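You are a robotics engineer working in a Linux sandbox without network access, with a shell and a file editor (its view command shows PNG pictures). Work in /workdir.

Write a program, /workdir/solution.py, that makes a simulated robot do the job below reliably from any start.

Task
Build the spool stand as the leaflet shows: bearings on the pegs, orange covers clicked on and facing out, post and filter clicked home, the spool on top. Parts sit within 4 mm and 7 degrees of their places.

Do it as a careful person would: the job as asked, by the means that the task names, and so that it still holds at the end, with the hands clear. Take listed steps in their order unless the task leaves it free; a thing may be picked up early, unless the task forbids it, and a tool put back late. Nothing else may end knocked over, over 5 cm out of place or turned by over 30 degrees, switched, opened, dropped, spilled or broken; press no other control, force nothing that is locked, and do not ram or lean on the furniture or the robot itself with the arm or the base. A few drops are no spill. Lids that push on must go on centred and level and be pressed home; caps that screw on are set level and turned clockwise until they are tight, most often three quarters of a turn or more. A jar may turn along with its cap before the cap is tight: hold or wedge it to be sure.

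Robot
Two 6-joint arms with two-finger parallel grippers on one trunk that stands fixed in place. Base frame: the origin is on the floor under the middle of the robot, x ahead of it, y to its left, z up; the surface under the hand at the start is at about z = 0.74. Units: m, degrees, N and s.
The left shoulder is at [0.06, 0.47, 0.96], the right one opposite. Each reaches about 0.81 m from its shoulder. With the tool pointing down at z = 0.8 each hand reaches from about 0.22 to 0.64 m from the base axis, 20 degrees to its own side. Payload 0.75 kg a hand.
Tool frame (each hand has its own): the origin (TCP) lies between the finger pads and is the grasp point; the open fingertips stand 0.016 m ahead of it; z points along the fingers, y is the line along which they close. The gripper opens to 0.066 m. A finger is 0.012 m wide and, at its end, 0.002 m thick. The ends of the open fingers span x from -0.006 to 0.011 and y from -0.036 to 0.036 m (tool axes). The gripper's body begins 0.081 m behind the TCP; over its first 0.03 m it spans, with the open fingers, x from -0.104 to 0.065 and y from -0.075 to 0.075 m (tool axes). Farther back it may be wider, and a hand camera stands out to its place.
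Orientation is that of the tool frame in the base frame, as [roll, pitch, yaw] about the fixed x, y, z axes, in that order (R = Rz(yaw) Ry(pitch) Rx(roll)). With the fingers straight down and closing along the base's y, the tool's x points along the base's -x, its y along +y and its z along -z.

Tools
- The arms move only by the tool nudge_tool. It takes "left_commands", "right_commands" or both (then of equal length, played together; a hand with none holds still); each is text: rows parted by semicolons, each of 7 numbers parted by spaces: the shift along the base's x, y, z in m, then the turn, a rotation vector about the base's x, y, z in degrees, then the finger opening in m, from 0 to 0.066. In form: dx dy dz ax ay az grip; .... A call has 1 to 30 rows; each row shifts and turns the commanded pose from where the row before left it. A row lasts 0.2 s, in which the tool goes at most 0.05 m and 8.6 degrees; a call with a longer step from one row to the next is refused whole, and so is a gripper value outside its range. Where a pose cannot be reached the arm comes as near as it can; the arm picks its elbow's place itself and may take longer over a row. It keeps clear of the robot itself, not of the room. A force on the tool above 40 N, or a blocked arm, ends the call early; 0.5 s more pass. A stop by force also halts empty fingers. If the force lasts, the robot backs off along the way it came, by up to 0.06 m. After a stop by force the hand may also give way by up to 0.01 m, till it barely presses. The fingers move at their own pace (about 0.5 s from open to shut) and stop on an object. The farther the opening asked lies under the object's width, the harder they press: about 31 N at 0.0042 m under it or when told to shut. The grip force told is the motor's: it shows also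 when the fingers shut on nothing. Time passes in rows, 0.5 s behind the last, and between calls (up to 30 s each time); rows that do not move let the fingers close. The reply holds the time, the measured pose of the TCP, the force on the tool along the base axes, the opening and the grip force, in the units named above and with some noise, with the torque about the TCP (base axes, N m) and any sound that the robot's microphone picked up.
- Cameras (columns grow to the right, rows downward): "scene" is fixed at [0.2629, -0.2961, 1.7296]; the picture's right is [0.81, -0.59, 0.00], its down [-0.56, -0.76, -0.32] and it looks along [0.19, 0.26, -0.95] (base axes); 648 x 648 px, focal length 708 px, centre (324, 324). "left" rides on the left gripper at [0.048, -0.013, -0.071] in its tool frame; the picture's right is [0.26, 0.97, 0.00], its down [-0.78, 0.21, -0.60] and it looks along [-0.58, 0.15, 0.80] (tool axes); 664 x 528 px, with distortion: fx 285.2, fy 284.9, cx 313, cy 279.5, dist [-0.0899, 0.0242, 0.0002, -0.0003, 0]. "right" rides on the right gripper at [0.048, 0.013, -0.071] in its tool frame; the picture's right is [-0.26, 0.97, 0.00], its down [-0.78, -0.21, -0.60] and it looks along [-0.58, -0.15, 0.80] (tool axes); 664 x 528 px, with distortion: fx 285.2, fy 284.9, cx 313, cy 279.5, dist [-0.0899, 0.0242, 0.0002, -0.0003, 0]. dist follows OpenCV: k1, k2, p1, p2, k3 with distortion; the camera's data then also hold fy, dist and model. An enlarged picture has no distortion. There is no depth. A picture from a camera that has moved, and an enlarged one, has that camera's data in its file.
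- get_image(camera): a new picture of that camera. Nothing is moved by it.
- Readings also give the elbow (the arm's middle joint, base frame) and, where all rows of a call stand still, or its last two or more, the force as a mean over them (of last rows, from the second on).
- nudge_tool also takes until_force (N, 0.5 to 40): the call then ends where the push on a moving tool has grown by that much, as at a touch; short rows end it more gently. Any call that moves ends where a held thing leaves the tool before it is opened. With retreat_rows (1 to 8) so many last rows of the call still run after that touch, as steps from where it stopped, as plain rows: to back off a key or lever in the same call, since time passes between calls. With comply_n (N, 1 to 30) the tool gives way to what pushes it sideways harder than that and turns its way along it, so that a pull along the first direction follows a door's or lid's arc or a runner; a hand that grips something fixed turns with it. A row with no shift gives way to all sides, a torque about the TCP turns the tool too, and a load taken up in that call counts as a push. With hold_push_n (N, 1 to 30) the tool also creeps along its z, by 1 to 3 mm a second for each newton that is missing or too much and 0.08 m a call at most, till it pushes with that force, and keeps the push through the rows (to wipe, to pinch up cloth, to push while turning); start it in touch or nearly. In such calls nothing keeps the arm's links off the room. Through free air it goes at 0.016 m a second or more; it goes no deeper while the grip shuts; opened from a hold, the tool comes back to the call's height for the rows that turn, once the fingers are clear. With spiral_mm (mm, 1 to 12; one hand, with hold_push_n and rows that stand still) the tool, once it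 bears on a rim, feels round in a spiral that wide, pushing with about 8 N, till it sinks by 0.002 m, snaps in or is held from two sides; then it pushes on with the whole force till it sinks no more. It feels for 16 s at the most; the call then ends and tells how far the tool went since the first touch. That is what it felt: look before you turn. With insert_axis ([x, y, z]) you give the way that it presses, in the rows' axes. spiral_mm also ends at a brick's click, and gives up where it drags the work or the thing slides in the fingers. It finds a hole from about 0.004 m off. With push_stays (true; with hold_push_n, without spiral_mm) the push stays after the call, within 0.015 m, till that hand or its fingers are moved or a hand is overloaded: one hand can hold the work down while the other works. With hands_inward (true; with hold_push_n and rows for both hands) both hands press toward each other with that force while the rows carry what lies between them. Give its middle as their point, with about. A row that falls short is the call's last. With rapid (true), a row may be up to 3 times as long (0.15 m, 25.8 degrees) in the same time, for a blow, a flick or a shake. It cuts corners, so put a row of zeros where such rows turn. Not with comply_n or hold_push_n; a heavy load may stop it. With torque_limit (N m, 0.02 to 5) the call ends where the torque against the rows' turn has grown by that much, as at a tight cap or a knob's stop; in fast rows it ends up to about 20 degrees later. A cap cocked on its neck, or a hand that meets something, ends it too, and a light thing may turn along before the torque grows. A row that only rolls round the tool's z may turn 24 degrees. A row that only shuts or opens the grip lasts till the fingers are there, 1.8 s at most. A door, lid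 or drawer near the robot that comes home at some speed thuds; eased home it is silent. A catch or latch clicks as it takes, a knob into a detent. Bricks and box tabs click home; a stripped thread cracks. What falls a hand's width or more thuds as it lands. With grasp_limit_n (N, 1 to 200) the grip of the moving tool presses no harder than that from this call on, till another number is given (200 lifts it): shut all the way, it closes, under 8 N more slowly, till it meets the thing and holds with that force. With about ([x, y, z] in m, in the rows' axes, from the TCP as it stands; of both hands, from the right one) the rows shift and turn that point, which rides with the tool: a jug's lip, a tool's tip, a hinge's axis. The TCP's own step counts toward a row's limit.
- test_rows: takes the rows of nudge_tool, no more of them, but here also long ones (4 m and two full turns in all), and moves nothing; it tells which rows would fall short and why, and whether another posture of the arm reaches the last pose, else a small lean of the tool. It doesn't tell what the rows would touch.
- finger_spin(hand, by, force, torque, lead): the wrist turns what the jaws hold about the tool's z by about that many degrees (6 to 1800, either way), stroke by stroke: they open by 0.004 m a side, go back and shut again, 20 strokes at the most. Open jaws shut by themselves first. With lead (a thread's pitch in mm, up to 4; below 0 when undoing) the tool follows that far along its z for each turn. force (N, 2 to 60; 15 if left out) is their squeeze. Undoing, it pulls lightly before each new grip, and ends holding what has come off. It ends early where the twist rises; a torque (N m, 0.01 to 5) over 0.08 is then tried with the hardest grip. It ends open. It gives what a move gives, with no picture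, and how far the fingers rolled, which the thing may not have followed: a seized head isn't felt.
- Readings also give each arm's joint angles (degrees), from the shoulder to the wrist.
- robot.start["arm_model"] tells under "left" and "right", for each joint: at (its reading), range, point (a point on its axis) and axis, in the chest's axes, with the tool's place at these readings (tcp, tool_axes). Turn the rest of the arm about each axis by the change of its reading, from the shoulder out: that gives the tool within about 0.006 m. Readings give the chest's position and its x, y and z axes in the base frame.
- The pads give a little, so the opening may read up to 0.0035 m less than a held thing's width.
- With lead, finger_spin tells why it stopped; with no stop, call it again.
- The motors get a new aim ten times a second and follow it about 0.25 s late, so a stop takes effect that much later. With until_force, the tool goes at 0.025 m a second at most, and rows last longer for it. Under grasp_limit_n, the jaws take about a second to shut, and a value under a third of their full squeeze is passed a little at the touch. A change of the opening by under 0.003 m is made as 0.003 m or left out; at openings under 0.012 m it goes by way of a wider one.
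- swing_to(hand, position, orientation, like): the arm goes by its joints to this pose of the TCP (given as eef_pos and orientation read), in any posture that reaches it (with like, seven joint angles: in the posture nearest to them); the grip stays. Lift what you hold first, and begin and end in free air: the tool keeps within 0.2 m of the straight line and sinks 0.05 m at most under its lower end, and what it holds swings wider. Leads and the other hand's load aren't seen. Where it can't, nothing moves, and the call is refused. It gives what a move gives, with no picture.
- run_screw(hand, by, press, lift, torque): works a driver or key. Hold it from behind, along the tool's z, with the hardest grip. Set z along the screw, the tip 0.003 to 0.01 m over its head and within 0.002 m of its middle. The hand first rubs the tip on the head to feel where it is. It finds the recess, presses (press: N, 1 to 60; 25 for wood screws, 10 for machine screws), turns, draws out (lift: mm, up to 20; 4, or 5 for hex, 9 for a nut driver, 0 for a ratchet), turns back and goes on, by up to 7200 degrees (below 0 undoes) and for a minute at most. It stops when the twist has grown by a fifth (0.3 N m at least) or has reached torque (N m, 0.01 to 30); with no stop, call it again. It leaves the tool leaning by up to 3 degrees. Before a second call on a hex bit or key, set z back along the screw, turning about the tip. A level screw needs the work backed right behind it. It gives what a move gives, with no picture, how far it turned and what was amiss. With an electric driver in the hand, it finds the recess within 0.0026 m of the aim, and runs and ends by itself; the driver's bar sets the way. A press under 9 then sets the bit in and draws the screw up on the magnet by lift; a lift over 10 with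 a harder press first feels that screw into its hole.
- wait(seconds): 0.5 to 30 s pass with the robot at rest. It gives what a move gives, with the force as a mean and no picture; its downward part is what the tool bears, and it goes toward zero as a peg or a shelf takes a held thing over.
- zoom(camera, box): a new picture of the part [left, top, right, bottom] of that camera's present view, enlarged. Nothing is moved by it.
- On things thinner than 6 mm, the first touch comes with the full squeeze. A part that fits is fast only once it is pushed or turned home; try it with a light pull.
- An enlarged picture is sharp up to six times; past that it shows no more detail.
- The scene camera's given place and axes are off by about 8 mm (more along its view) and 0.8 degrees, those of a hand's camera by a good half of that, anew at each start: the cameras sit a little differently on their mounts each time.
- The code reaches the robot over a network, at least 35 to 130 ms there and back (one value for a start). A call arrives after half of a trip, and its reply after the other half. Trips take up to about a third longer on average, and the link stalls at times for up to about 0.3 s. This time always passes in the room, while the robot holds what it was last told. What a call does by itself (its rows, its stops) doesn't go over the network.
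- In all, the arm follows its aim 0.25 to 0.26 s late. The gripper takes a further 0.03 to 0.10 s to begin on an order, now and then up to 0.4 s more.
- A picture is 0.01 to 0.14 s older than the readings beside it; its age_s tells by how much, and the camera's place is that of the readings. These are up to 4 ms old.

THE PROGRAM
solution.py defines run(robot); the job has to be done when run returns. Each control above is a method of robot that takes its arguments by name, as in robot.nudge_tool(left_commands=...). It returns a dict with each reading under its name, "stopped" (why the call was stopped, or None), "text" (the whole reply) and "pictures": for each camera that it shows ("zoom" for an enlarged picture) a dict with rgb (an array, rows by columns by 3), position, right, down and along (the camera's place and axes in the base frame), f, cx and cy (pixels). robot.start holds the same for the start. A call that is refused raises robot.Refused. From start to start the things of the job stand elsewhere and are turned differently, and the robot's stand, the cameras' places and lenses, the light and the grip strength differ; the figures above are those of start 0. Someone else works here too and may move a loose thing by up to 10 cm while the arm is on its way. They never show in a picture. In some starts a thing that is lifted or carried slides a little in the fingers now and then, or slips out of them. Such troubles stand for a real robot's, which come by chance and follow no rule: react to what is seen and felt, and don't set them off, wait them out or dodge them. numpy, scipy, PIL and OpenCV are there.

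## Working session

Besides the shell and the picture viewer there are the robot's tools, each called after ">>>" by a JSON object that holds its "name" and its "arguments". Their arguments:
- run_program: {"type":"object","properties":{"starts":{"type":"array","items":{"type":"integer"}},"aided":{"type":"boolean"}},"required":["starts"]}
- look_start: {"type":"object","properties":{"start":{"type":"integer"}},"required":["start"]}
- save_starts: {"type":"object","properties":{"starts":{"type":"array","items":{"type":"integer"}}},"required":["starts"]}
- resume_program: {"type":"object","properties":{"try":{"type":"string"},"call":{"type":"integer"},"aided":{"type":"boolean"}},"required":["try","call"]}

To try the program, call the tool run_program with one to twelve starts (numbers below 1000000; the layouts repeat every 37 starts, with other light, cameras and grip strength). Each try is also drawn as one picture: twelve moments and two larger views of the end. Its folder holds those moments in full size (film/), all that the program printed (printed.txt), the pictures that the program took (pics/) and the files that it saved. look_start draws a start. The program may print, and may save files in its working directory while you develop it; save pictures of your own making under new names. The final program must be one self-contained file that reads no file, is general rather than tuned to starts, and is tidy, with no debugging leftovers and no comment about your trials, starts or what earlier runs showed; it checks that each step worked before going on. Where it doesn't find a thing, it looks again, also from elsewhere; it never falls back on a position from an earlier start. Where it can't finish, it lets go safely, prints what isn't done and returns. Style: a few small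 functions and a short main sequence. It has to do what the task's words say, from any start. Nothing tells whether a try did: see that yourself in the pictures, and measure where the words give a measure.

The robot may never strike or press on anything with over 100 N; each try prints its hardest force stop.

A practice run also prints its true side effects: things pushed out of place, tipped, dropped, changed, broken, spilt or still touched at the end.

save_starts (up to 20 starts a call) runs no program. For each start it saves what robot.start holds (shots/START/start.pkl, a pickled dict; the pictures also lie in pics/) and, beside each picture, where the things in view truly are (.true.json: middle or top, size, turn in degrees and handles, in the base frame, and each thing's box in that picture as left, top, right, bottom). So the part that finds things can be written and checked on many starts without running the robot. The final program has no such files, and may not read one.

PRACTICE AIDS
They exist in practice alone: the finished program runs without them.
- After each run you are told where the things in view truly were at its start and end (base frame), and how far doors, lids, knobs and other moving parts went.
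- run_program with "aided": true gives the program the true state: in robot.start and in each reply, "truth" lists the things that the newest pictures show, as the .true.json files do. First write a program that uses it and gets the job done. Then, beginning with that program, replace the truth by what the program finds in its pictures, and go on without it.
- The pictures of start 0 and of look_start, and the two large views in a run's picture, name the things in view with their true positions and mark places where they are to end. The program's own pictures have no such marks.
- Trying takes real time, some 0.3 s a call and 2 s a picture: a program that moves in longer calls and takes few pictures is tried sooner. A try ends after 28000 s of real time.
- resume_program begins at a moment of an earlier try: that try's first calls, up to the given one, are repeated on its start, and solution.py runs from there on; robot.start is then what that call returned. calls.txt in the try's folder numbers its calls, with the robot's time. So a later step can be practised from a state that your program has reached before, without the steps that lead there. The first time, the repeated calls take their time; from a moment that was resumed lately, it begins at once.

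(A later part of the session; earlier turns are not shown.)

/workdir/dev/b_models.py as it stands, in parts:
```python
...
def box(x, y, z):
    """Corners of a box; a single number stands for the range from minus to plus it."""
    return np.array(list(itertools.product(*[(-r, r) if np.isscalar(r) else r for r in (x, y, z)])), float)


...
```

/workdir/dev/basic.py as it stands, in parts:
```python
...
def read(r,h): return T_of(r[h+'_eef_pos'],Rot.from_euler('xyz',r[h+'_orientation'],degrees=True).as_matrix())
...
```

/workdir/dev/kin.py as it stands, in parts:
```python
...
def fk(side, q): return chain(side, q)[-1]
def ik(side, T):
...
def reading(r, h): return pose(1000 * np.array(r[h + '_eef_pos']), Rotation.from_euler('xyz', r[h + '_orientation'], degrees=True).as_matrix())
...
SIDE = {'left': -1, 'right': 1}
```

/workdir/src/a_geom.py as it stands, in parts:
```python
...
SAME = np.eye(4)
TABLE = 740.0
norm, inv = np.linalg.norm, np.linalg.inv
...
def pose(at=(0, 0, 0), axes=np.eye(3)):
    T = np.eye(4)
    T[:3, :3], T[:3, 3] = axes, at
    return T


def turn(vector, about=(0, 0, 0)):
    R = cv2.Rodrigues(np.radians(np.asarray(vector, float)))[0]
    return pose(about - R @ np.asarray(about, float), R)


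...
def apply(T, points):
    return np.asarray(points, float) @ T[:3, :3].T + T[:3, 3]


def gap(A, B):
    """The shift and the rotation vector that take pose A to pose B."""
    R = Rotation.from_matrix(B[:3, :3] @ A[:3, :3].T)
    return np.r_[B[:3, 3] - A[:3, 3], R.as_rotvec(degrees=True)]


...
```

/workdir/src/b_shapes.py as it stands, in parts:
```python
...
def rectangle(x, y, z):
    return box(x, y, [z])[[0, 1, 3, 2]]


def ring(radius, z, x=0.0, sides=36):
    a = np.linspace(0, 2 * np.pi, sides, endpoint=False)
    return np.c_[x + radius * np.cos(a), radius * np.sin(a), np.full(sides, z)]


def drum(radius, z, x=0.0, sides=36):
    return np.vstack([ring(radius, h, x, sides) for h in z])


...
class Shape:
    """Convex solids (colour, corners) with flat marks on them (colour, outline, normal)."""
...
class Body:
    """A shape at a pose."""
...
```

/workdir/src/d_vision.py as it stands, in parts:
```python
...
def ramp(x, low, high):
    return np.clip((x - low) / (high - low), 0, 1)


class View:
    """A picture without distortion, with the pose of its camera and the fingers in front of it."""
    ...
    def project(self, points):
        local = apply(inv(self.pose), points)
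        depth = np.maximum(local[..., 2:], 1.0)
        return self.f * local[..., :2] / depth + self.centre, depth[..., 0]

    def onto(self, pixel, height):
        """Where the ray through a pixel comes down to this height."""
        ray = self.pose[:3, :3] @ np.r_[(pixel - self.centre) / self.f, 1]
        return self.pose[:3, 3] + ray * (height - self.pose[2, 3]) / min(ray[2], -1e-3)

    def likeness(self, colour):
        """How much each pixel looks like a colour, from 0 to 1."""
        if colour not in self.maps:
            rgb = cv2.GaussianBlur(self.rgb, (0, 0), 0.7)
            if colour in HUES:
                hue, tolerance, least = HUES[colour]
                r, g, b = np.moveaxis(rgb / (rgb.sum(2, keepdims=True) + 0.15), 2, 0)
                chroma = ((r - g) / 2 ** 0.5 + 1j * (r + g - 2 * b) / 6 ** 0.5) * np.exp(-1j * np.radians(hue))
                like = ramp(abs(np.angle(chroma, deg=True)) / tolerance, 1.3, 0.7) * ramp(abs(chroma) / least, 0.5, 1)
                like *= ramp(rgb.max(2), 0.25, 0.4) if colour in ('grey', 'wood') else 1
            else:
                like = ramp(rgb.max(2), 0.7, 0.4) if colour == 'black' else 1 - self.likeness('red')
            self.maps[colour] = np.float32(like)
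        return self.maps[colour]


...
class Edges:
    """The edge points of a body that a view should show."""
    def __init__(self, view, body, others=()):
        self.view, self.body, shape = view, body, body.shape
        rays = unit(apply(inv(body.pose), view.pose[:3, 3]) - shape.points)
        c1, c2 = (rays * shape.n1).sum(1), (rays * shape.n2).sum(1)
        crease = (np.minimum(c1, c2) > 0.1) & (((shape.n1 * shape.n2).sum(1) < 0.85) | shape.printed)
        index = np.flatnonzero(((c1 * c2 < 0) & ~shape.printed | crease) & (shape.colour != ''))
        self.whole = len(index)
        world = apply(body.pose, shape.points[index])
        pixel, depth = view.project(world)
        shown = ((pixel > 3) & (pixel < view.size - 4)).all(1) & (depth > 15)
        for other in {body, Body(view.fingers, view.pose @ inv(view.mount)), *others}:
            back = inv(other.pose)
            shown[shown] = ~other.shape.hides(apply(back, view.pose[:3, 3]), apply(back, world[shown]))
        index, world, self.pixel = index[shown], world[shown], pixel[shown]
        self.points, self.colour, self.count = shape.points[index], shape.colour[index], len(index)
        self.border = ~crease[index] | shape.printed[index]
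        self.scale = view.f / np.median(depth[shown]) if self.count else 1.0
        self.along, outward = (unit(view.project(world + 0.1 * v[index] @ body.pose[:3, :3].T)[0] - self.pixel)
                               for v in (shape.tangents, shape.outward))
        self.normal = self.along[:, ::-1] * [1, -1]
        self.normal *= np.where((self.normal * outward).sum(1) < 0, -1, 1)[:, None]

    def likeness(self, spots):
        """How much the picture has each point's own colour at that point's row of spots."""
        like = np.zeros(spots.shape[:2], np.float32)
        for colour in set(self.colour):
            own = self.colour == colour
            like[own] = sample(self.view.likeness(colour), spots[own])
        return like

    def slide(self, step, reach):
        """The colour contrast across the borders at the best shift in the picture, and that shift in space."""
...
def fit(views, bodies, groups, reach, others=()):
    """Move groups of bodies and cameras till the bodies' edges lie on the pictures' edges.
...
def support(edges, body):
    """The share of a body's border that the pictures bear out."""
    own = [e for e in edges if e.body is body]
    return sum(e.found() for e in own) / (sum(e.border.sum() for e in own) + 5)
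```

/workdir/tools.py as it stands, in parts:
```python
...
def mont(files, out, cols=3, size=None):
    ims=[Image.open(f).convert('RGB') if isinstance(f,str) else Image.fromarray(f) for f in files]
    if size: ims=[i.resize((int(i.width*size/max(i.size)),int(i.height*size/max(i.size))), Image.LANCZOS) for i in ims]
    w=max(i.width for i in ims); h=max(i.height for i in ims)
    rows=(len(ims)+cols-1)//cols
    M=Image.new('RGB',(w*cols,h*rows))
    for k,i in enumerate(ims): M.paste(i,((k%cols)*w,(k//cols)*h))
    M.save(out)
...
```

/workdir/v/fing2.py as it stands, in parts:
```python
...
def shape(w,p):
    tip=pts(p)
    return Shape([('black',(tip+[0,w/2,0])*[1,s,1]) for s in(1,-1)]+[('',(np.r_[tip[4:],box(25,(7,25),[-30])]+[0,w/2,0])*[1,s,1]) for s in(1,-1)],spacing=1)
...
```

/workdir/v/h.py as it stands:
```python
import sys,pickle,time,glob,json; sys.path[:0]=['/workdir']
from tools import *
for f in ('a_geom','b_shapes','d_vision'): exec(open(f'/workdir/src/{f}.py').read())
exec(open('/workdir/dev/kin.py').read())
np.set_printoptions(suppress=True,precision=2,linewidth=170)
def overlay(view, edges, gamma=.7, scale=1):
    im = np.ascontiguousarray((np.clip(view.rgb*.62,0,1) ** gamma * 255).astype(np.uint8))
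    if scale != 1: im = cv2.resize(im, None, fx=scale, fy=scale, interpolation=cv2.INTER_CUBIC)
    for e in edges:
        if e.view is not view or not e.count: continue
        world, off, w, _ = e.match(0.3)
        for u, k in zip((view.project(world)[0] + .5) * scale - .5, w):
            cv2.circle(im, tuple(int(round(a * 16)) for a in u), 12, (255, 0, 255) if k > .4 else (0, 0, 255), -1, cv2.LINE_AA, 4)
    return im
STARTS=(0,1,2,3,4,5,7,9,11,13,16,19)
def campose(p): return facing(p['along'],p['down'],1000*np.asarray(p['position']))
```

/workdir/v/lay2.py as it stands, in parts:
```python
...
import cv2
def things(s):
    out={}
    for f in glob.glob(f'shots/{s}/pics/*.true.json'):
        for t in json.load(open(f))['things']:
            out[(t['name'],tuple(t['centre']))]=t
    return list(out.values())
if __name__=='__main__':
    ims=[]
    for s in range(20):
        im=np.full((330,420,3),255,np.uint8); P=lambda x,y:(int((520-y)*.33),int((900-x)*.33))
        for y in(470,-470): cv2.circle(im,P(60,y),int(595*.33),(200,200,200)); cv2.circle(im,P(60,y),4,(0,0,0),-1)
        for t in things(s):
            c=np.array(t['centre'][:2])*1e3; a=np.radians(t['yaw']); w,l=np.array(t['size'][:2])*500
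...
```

View /workdir/v/a.png

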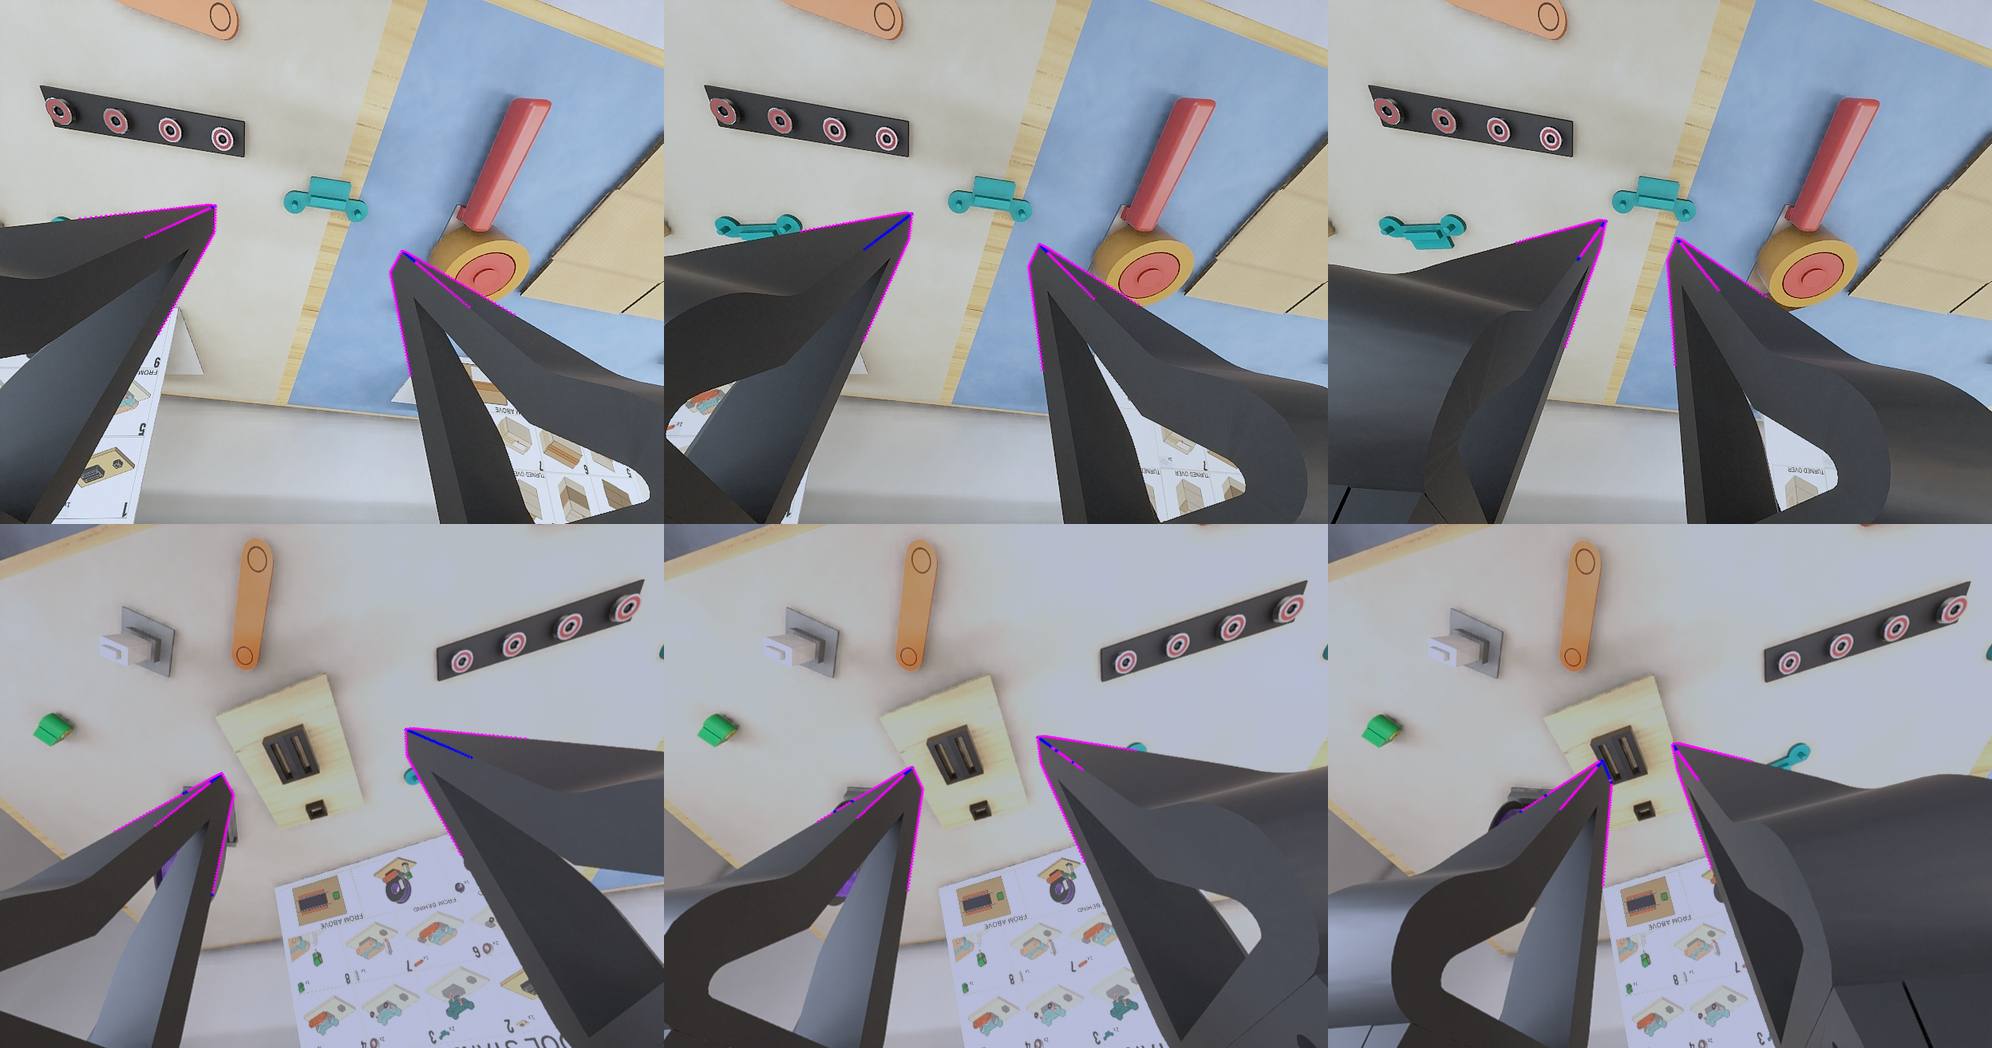

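```bash
cd /workdir; cat > src/c_parts.py <<'E'
# ------------------------------------------------------------------- parts

class Kind(Shape):
    """A shape that can be looked for.

    clue: a colour, where that is on the part, and about how wide it shows.
    rests: the poses in which it lies on the table. twins: turns that leave it the same.
    pinches: a point, an axis and a width at which fingers can hold it.
    """

    def __init__(self, name, solids, marks=(), clue=None, rests=(SAME,), twins=(SAME,), pinches=(), spacing=1.5):
        super().__init__(solids, marks, spacing)
        self.name, self.clue, self.twins, self.pinches = name, clue, twins, pinches
        self.rests = [pose(TABLE * Z) @ rest for rest in rests]


def lying(rotation, height):
    return pose(height * Z) @ turn(rotation)


def on_sheet(outline):
    return apply(pose([0, -96.5, 0]) @ turn(54.3 * X), outline)


def across(points):
    return points[:, [0, 2, 1]]


HALF_TURNS = (SAME, turn(180 * Z))
SHEET = turn(54.3 * X)[:3, 2]

BASE = Kind(
    'base',
    [('wood', box(70, (-119.8, 74.9), (3.5, 15))), ('black', box(26.5, 32, (15, 33.4))),
     ('black', box(14, (-107.3, -85.3), (15, 29.4)))],
    [('any', rectangle(5.1, 26.9, 33.4) + 13.25 * s * X, Z) for s in (-1, 1)]
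    + [('any', rectangle(9.75, 6.7, 29.4) - 96.3 * Y, Z)],
    clue=('black', (0, 0, 28), 62), spacing=2)
FRAME = Kind(
    'frame',
    [('teal', corners) for corners in [
        drum(14, (0, 7), -40), drum(14, (0, 7), 40), box(40, (-14, 1.9), (0, 7)), box(21.9, (-13.9, -4.2), (7, 15.3)),
        np.r_[box(25, (-32.2, -14), (0, 7)), box(23.65, (-34, -14), (1, 6))],
        *(np.r_[drum(3.8, (7, 19.4), x, 16), ring(3.15, 20.5, x, 16)] for x in (-40, 40))]],
    clue=('teal', (0, -10, 7), 56),
    pinches=[((0, -24, 3.5), X, 50), ((0, -8, 7.6), Z, 15.3), ((0, -25, 3.5), Z, 7)])
COVER = Kind(
    'cover', [('orange', np.r_[drum(14, (0, 9), -40), drum(14, (0, 9), 40)])],
    [('any', ring(radius, 9, x), Z) for x in (-40, 40) for radius in (7.7, 8.7)],
    clue=('orange', (0, 0, 6), 56), twins=HALF_TURNS,
    pinches=[((x, 0, 4.5), Y, 28) for x in (-30, 0, 30)] + [((0, y, 4.5), Z, 9) for y in (-9, 9)])
BEARING = Kind(
    'bearing', [('steel', drum(11, (-3.5, 3.5)))],
    [(colour, ring(radius, 3.5 * s), s * Z) for s in (-1, 1) for colour, radius in (('red', 9.3), ('steel', 6))],
    clue=('red', (0, 0, 3.5), 12), rests=[pose(15.5 * Z)],
    twins=[turn(a * Z) @ flip for a in range(0, 360, 15) for flip in (SAME, turn(180 * X))],
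    pinches=[((0, 0, 0), X, 22)])
POST = Kind(
    'post',
    [('grey', box(11, 8, (14, 58))), ('grey', box(8, 5, (0, 14))),
     ('grey', np.r_[box(6, 3.25, (58, 67)), box(5.2, 2.45, (58, 68.5))])],
    clue=('grey', (0, 0, 36), 36), twins=HALF_TURNS, pinches=[((0, 0, 50), X, 22), ((0, 0, 50), Y, 16)])
FILTER = Kind(
    'filter', [('green', box(11.2, 10.2, (0, 17.6))), ('green', across(drum(11, (-12, 12))) + 23.6 * Z)],
    [('any', across(ring(8.4, 12.5 * s)) + 23.6 * Z, s * Y) for s in (-1, 1)],
    clue=('green', (0, 0, 17), 30), rests=[lying(90 * Y, 11.2)], twins=HALF_TURNS,
    pinches=[((0, 0, 9), X, 22.4), ((0, 0, 9), Y, 20.4), ((0, 0, 23.6), Y, 25), ((0, 0, 21), X, 22.4)])
SPOOL = Kind(
    'spool',
    [('black', drum(70, (19.65, 22.5), 0, 72)), ('black', drum(70, (-22.5, -19.65), 0, 72)),
     ('purple', drum(58, (-19.65, 19.65), 0, 72))],
    [('any', ring(26, 22.5 * s), s * Z) for s in (-1, 1)],
    clue=('purple', (0, 0, 0), 60), rests=[lying(90 * X, 77)], twins=(SAME, turn(180 * Y)),
    pinches=[((0, 52, 0), Z, 45)], spacing=3)
RACK = Kind('rack', [('black', box(98, 18, (0, 5)))] + [('', drum(6, (5, 12), x, 8)) for x in (-78, -26, 26, 78)],
            clue=('black', (0, 0, 5), 78), twins=HALF_TURNS, spacing=3)
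HOLDER = Kind('holder', [('grey', box(25, 25, (0, 5))), ('grey', box(14, 11, (5, 19))),
                         ('grey', box(11, 8, (19, 63.5))), ('grey', box(6, 3.25, (63.5, 74)))],
              clue=('grey', (0, 0, 15), 56), twins=HALF_TURNS)
CHOCK = Kind('chock', [('', box(55, 36, (0, 20)))], spacing=4)
LEAFLET = Kind(
    'leaflet', [('grey', np.r_[on_sheet(box(210, (0, 326), [0])), box(210, [96.5], [0])])],
    [('black', on_sheet(rectangle((104, 171), (27, 67), 0)), SHEET), ('wood', on_sheet(rectangle((79, 174), (10, 84), 0)), SHEET),
     ('black', on_sheet(ring(23, 0) + [-19, 66, 0]), SHEET), ('black', on_sheet(ring(16, 0) + [-147, 59, 0]), SHEET)],
    clue=('purple', on_sheet([-24, 68, 0]), 18), spacing=8)


@functools.cache
def fingers(opening):
    sections = [box(x, np.add(y, opening / 2), [z]) for x, y, z in [
        ((-1.4, 8.6), (0, 2), 16), ((-14.1, 15.7), (3.5, 17.5), -20), ((-17, 17.3), (4.3, 21), -28),
        ((-27, 28), (6, 25.5), -48), (20, (6.5, 25.5), -72)]]
    pieces = [('black', sections[:2]), ('', sections[1:3]), ('', sections[2:])]
    return Shape([(colour, np.vstack(piece) * [1, s, 1]) for colour, piece in pieces for s in (-1, 1)])


E
python3 - <<'E'
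s=open('/workdir/src/d_vision.py').read()
s=s.replace('''            else:
                like = ramp(rgb.max(2), 0.7, 0.4) if colour == 'black' else 1 - self.likeness('red')
''','''            elif colour == 'black':
                like = ramp(rgb.max(2), 0.7, 0.4)
            else:
                like = 1 - self.likeness('red') * (colour == 'steel')
''')
s=s.replace("self.border = ~crease[index] | shape.printed[index]","self.border = (~crease | shape.printed)[index] & (self.colour != 'any')")
s+='''def spots(view, kind):
    """Resting poses of a kind at the patches of its colour that have about its size."""
    colour, point, size = kind.clue
    _, _, stats, centres = cv2.connectedComponentsWithStats(np.uint8(view.likeness(colour) > 0.5))
    for (area, centre), rest in itertools.product(zip(stats[1:, 4], centres[1:]), kind.rests):
        own = apply(rest, point)
        spot = view.onto(centre, own[2])
        width = area ** 0.5 * view.project(spot)[1] / view.f
        if 0.45 < width / size < 1.8 and 170 < spot[0] < 850 and -800 < spot[1] < 480:
            yield [turn(yaw * Z, spot) @ pose(spot - own) @ rest for yaw in range(0, 360, 10)]


def best_match(view, kind, guesses, reach, others=()):
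    """The guess, shifted across the picture, whose colours suit the view best."""
    tries = [(*Edges(view, Body(kind, guess), others).slide(max(1.5, kind.radius / 14), reach), guess) for guess in guesses]
    contrast, shift, guess = max(tries, key=lambda t: t[0])
    return contrast, pose(shift) @ guess


def sightings(view, kind, spread, others=()):
    """The matched edges of all things of a kind that a view shows."""
    for guesses in spots(view, kind):
        contrast, guess = best_match(view, kind, guesses, 0.5 * kind.radius, others)
        if contrast > 0.1:
            body = Body(kind, guess)
            body.pose = pose(view.onto(view.project(body.middle)[0], apply(guesses[0], kind.middle)[2]) - body.middle) @ guess
            for edges in fit([view], [body], [([body], spread)], max(3, kind.radius / 7), others):
                edges.contrast = contrast
                yield edges


'''
open('/workdir/src/d_vision.py','w').write(s)
s=open('/workdir/v/h.py').read()
s=s.replace("'b_shapes',","'b_shapes','c_parts',")
s+='''
def things(s):
    out={}
    for f in glob.glob(f'/workdir/shots/{s}/pics/*.true.json'):
        for t in json.load(open(f))['things']: out[(t['name'],tuple(t['centre']))]=t
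    try:
        for r in pickle.load(open(f'/workdir/runs/011_start{s}/rec.pkl','rb')):
            for t in r[4]: out[(t['name'],tuple(t['centre']))]=t
    except FileNotFoundError: pass
    return list(out.values())
NAMES={'stand base':BASE,'roller frame':FRAME,'frame cover':COVER,'ball bearing':BEARING,'guide post':POST,'dust filter':FILTER,'small spool':SPOOL,'bearing rack':RACK,'post holder':HOLDER,'leaflet':LEAFLET}
'''
open('/workdir/v/h.py','w').write(s)
E
cat > v/det.py <<'E'
from h import *
def views(s):
    rec=pickle.load(open(f'runs/011_start{s}/rec.pkl','rb')); out=[]
    for k in (0,7):
        h=rec[k][1]; tab=np.median(np.vstack([rec[k+i][3]['rgb'][20:200].reshape(-1,3) for i in (0,1)]),0)
        M=inv(reading(rec[k][2],h))@campose(rec[k][3]); nowhere=Shape([('',box(1,1,1)-500)])
        V=[View(rec[k+i][3],tab,M.copy(),M,nowhere) for i in range(4)]
        F=Body(fingers(66),SAME); sc,sh=Edges(V[0],F).slide(1,14); F.pose=pose(sh)
        fit(V,[F],[([F],[6,6,6,.4,.4,.4])],6); M1=inv(F.pose)@M
        if __name__=='__main__' and 0: print(s,h,gap(M,M1))
        for i,v in enumerate(V):
            v.h=h; v.q=ik(SIDE[h],reading(rec[k+i][2],h)); v.mount=M1; v.fingers=fingers(66); v.pose=fk(SIDE[h],v.q)@M1
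        out+=V
    return out
if __name__=='__main__':
  for s in map(int,sys.argv[1:]):
    T=things(s); V=views(s); E=[]
    for kind in (BASE,RACK,FRAME,COVER,BEARING,FILTER,SPOOL,HOLDER,LEAFLET):
        t0=time.time(); o=[]
        for i,v in enumerate(V):
            for e in sightings(v,kind,[20,20,20,5,5,10]):
                d=min([norm(e.body.middle-1e3*np.array(t['centre'])) for t in T if NAMES.get(t['name']) is kind]+[999])
                o.append('%d:c%.2f s%.2f v%.2f d%.0f'%(i,e.contrast,support([e],e.body),e.count/e.whole,d)); E.append(e)
        print(s,kind.name,'%.1fs'%(time.time()-t0),' | '.join(o))
    mont([overlay(v,E)[:400] for v in V],'v/a.png',3)
E
python3 v/det.py 2
```

```text
2 base 7.3s 0:c0.16 s0.15 v0.95 d345 | 1:c0.36 s0.26 v0.85 d711 | 1:c0.39 s0.33 v0.70 d347 | 2:c0.37 s0.20 v0.87 d642 | 3:c0.22 s0.21 v0.91 d455 | 3:c0.25 s0.19 v0.97 d659 | 4:c0.55 s0.56 v0.36 d399 | 4:c0.23 s0.22 v0.71 d293 | 4:c0.51 s0.86 v0.94 d18 | 4:c0.26 s0.27 v1.00 d390 | 4:c0.29 s0.30 v0.98 d337 | 5:c0.58 s0.78 v0.98 d11 | 5:c0.29 s0.29 v0.96 d324 | 5:c0.42 s0.31 v0.19 d558 | 5:c0.38 s0.55 v0.69 d377 | 6:c0.87 s0.92 v0.69 d9 | 6:c0.23 s0.23 v1.00 d129 | 6:c0.48 s0.56 v0.68 d18 | 7:c0.48 s0.47 v0.50 d520 | 7:c0.17 s0.16 v0.82 d175 | 7:c0.19 s0.14 v0.98 d158 | 7:c0.34 s0.52 v0.64 d291
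2 rack 1.3s 0:c0.70 s0.83 v1.00 d8 | 1:c0.43 s0.51 v0.88 d368 | 3:c0.77 s0.87 v0.46 d22 | 4:c0.48 s0.52 v0.60 d524 | 4:c0.66 s0.84 v1.00 d39 | 4:c0.37 s0.42 v1.00 d337 | 5:c0.34 s0.42 v1.00 d325 | 6:c0.60 s0.79 v0.34 d317 | 6:c0.46 s0.66 v1.00 d538 | 7:c0.55 s0.52 v0.92 d694 | 7:c0.55 s0.43 v0.59 d52 | 7:c0.47 s0.59 v1.00 d513 | 7:c0.34 s0.27 v1.00 d549
2 frame 2.1s 0:c0.76 s0.95 v0.99 d11 | 1:c0.76 s0.84 v0.99 d14 | 1:c0.67 s0.95 v0.97 d8 | 2:c0.57 s0.90 v0.49 d16 | 3:c0.80 s0.83 v0.72 d11 | 4:c0.67 s0.97 v0.96 d27 | 4:c0.67 s0.85 v0.98 d23 | 5:c0.69 s0.92 v0.98 d16 | 6:c0.64 s0.91 v0.82 d15
2 cover 2.3s 0:c1.00 s0.97 v1.00 d11 | 0:c0.36 s0.32 v1.00 d407 | 1:c0.35 s0.24 v1.00 d401 | 2:c0.24 s0.15 v1.00 d410 | 2:c0.40 s0.39 v1.00 d461 | 3:c0.59 s0.35 v0.50 d18 | 3:c0.29 s0.22 v1.00 d412 | 3:c0.20 s0.10 v1.00 d419 | 3:c0.36 s0.34 v1.00 d468 | 4:c0.68 s0.97 v1.00 d16 | 4:c0.48 s0.48 v0.62 d226 | 4:c1.00 s0.95 v1.00 d13 | 7:c0.80 s0.97 v1.00 d9 | 7:c0.46 s0.45 v0.73 d415
2 bearing 0.9s 0:c0.41 s0.34 v1.00 d22 | 0:c0.48 s0.37 v1.00 d10 | 0:c0.52 s0.36 v1.00 d6 | 0:c0.53 s0.34 v1.00 d7 | 3:c0.32 s0.71 v0.42 d20 | 3:c0.32 s0.59 v1.00 d17 | 4:c0.50 s0.40 v1.00 d26 | 4:c0.50 s0.36 v1.00 d28 | 4:c0.54 s0.36 v1.00 d48 | 4:c0.52 s0.34 v1.00 d52 | 7:c0.42 s0.52 v1.00 d22
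2 filter 0.4s 4:c0.67 s0.81 v0.77 d32 | 6:c0.52 s0.67 v0.24 d9 | 7:c0.67 s0.94 v0.82 d20
2 spool 1.1s 5:c0.46 s0.89 v0.85 d14 | 5:c0.56 s0.88 v0.85 d14 | 6:c0.40 s0.86 v0.89 d10 | 7:c0.51 s0.82 v0.89 d15
2 holder 2.9s 1:c0.20 s0.28 v0.87 d390 | 1:c0.50 s0.36 v0.23 d855 | 4:c0.25 s0.01 v0.51 d146 | 4:c0.33 s0.53 v0.87 d34 | 4:c0.24 s0.50 v0.87 d35 | 4:c0.19 s0.03 v0.82 d341 | 4:c0.23 s0.41 v0.86 d390 | 5:c0.22 s0.36 v0.85 d416 | 5:c0.26 s0.42 v0.91 d365 | 5:c0.20 s0.31 v0.91 d298 | 6:c0.21 s0.31 v0.72 d422 | 6:c0.18 s0.16 v0.85 d400 | 6:c0.21 s0.35 v0.87 d270 | 6:c0.26 s0.23 v0.42 d570 | 7:c0.50 s0.76 v0.89 d30 | 7:c0.21 s0.53 v0.88 d341
2 leaflet 1.0s 4:c0.55 s0.52 v0.74 d999 | 4:c0.59 s0.68 v0.90 d999 | 4:c0.54 s0.77 v1.00 d999 | 5:c0.71 s0.66 v0.84 d999 | 5:c0.61 s0.65 v0.84 d999 | 6:c0.33 s0.16 v0.87 d999 | 6:c0.65 s0.50 v0.12 d999 | 6:c0.58 s0.68 v0.72 d999 | 7:c0.44 s0.33 v0.66 d999
```

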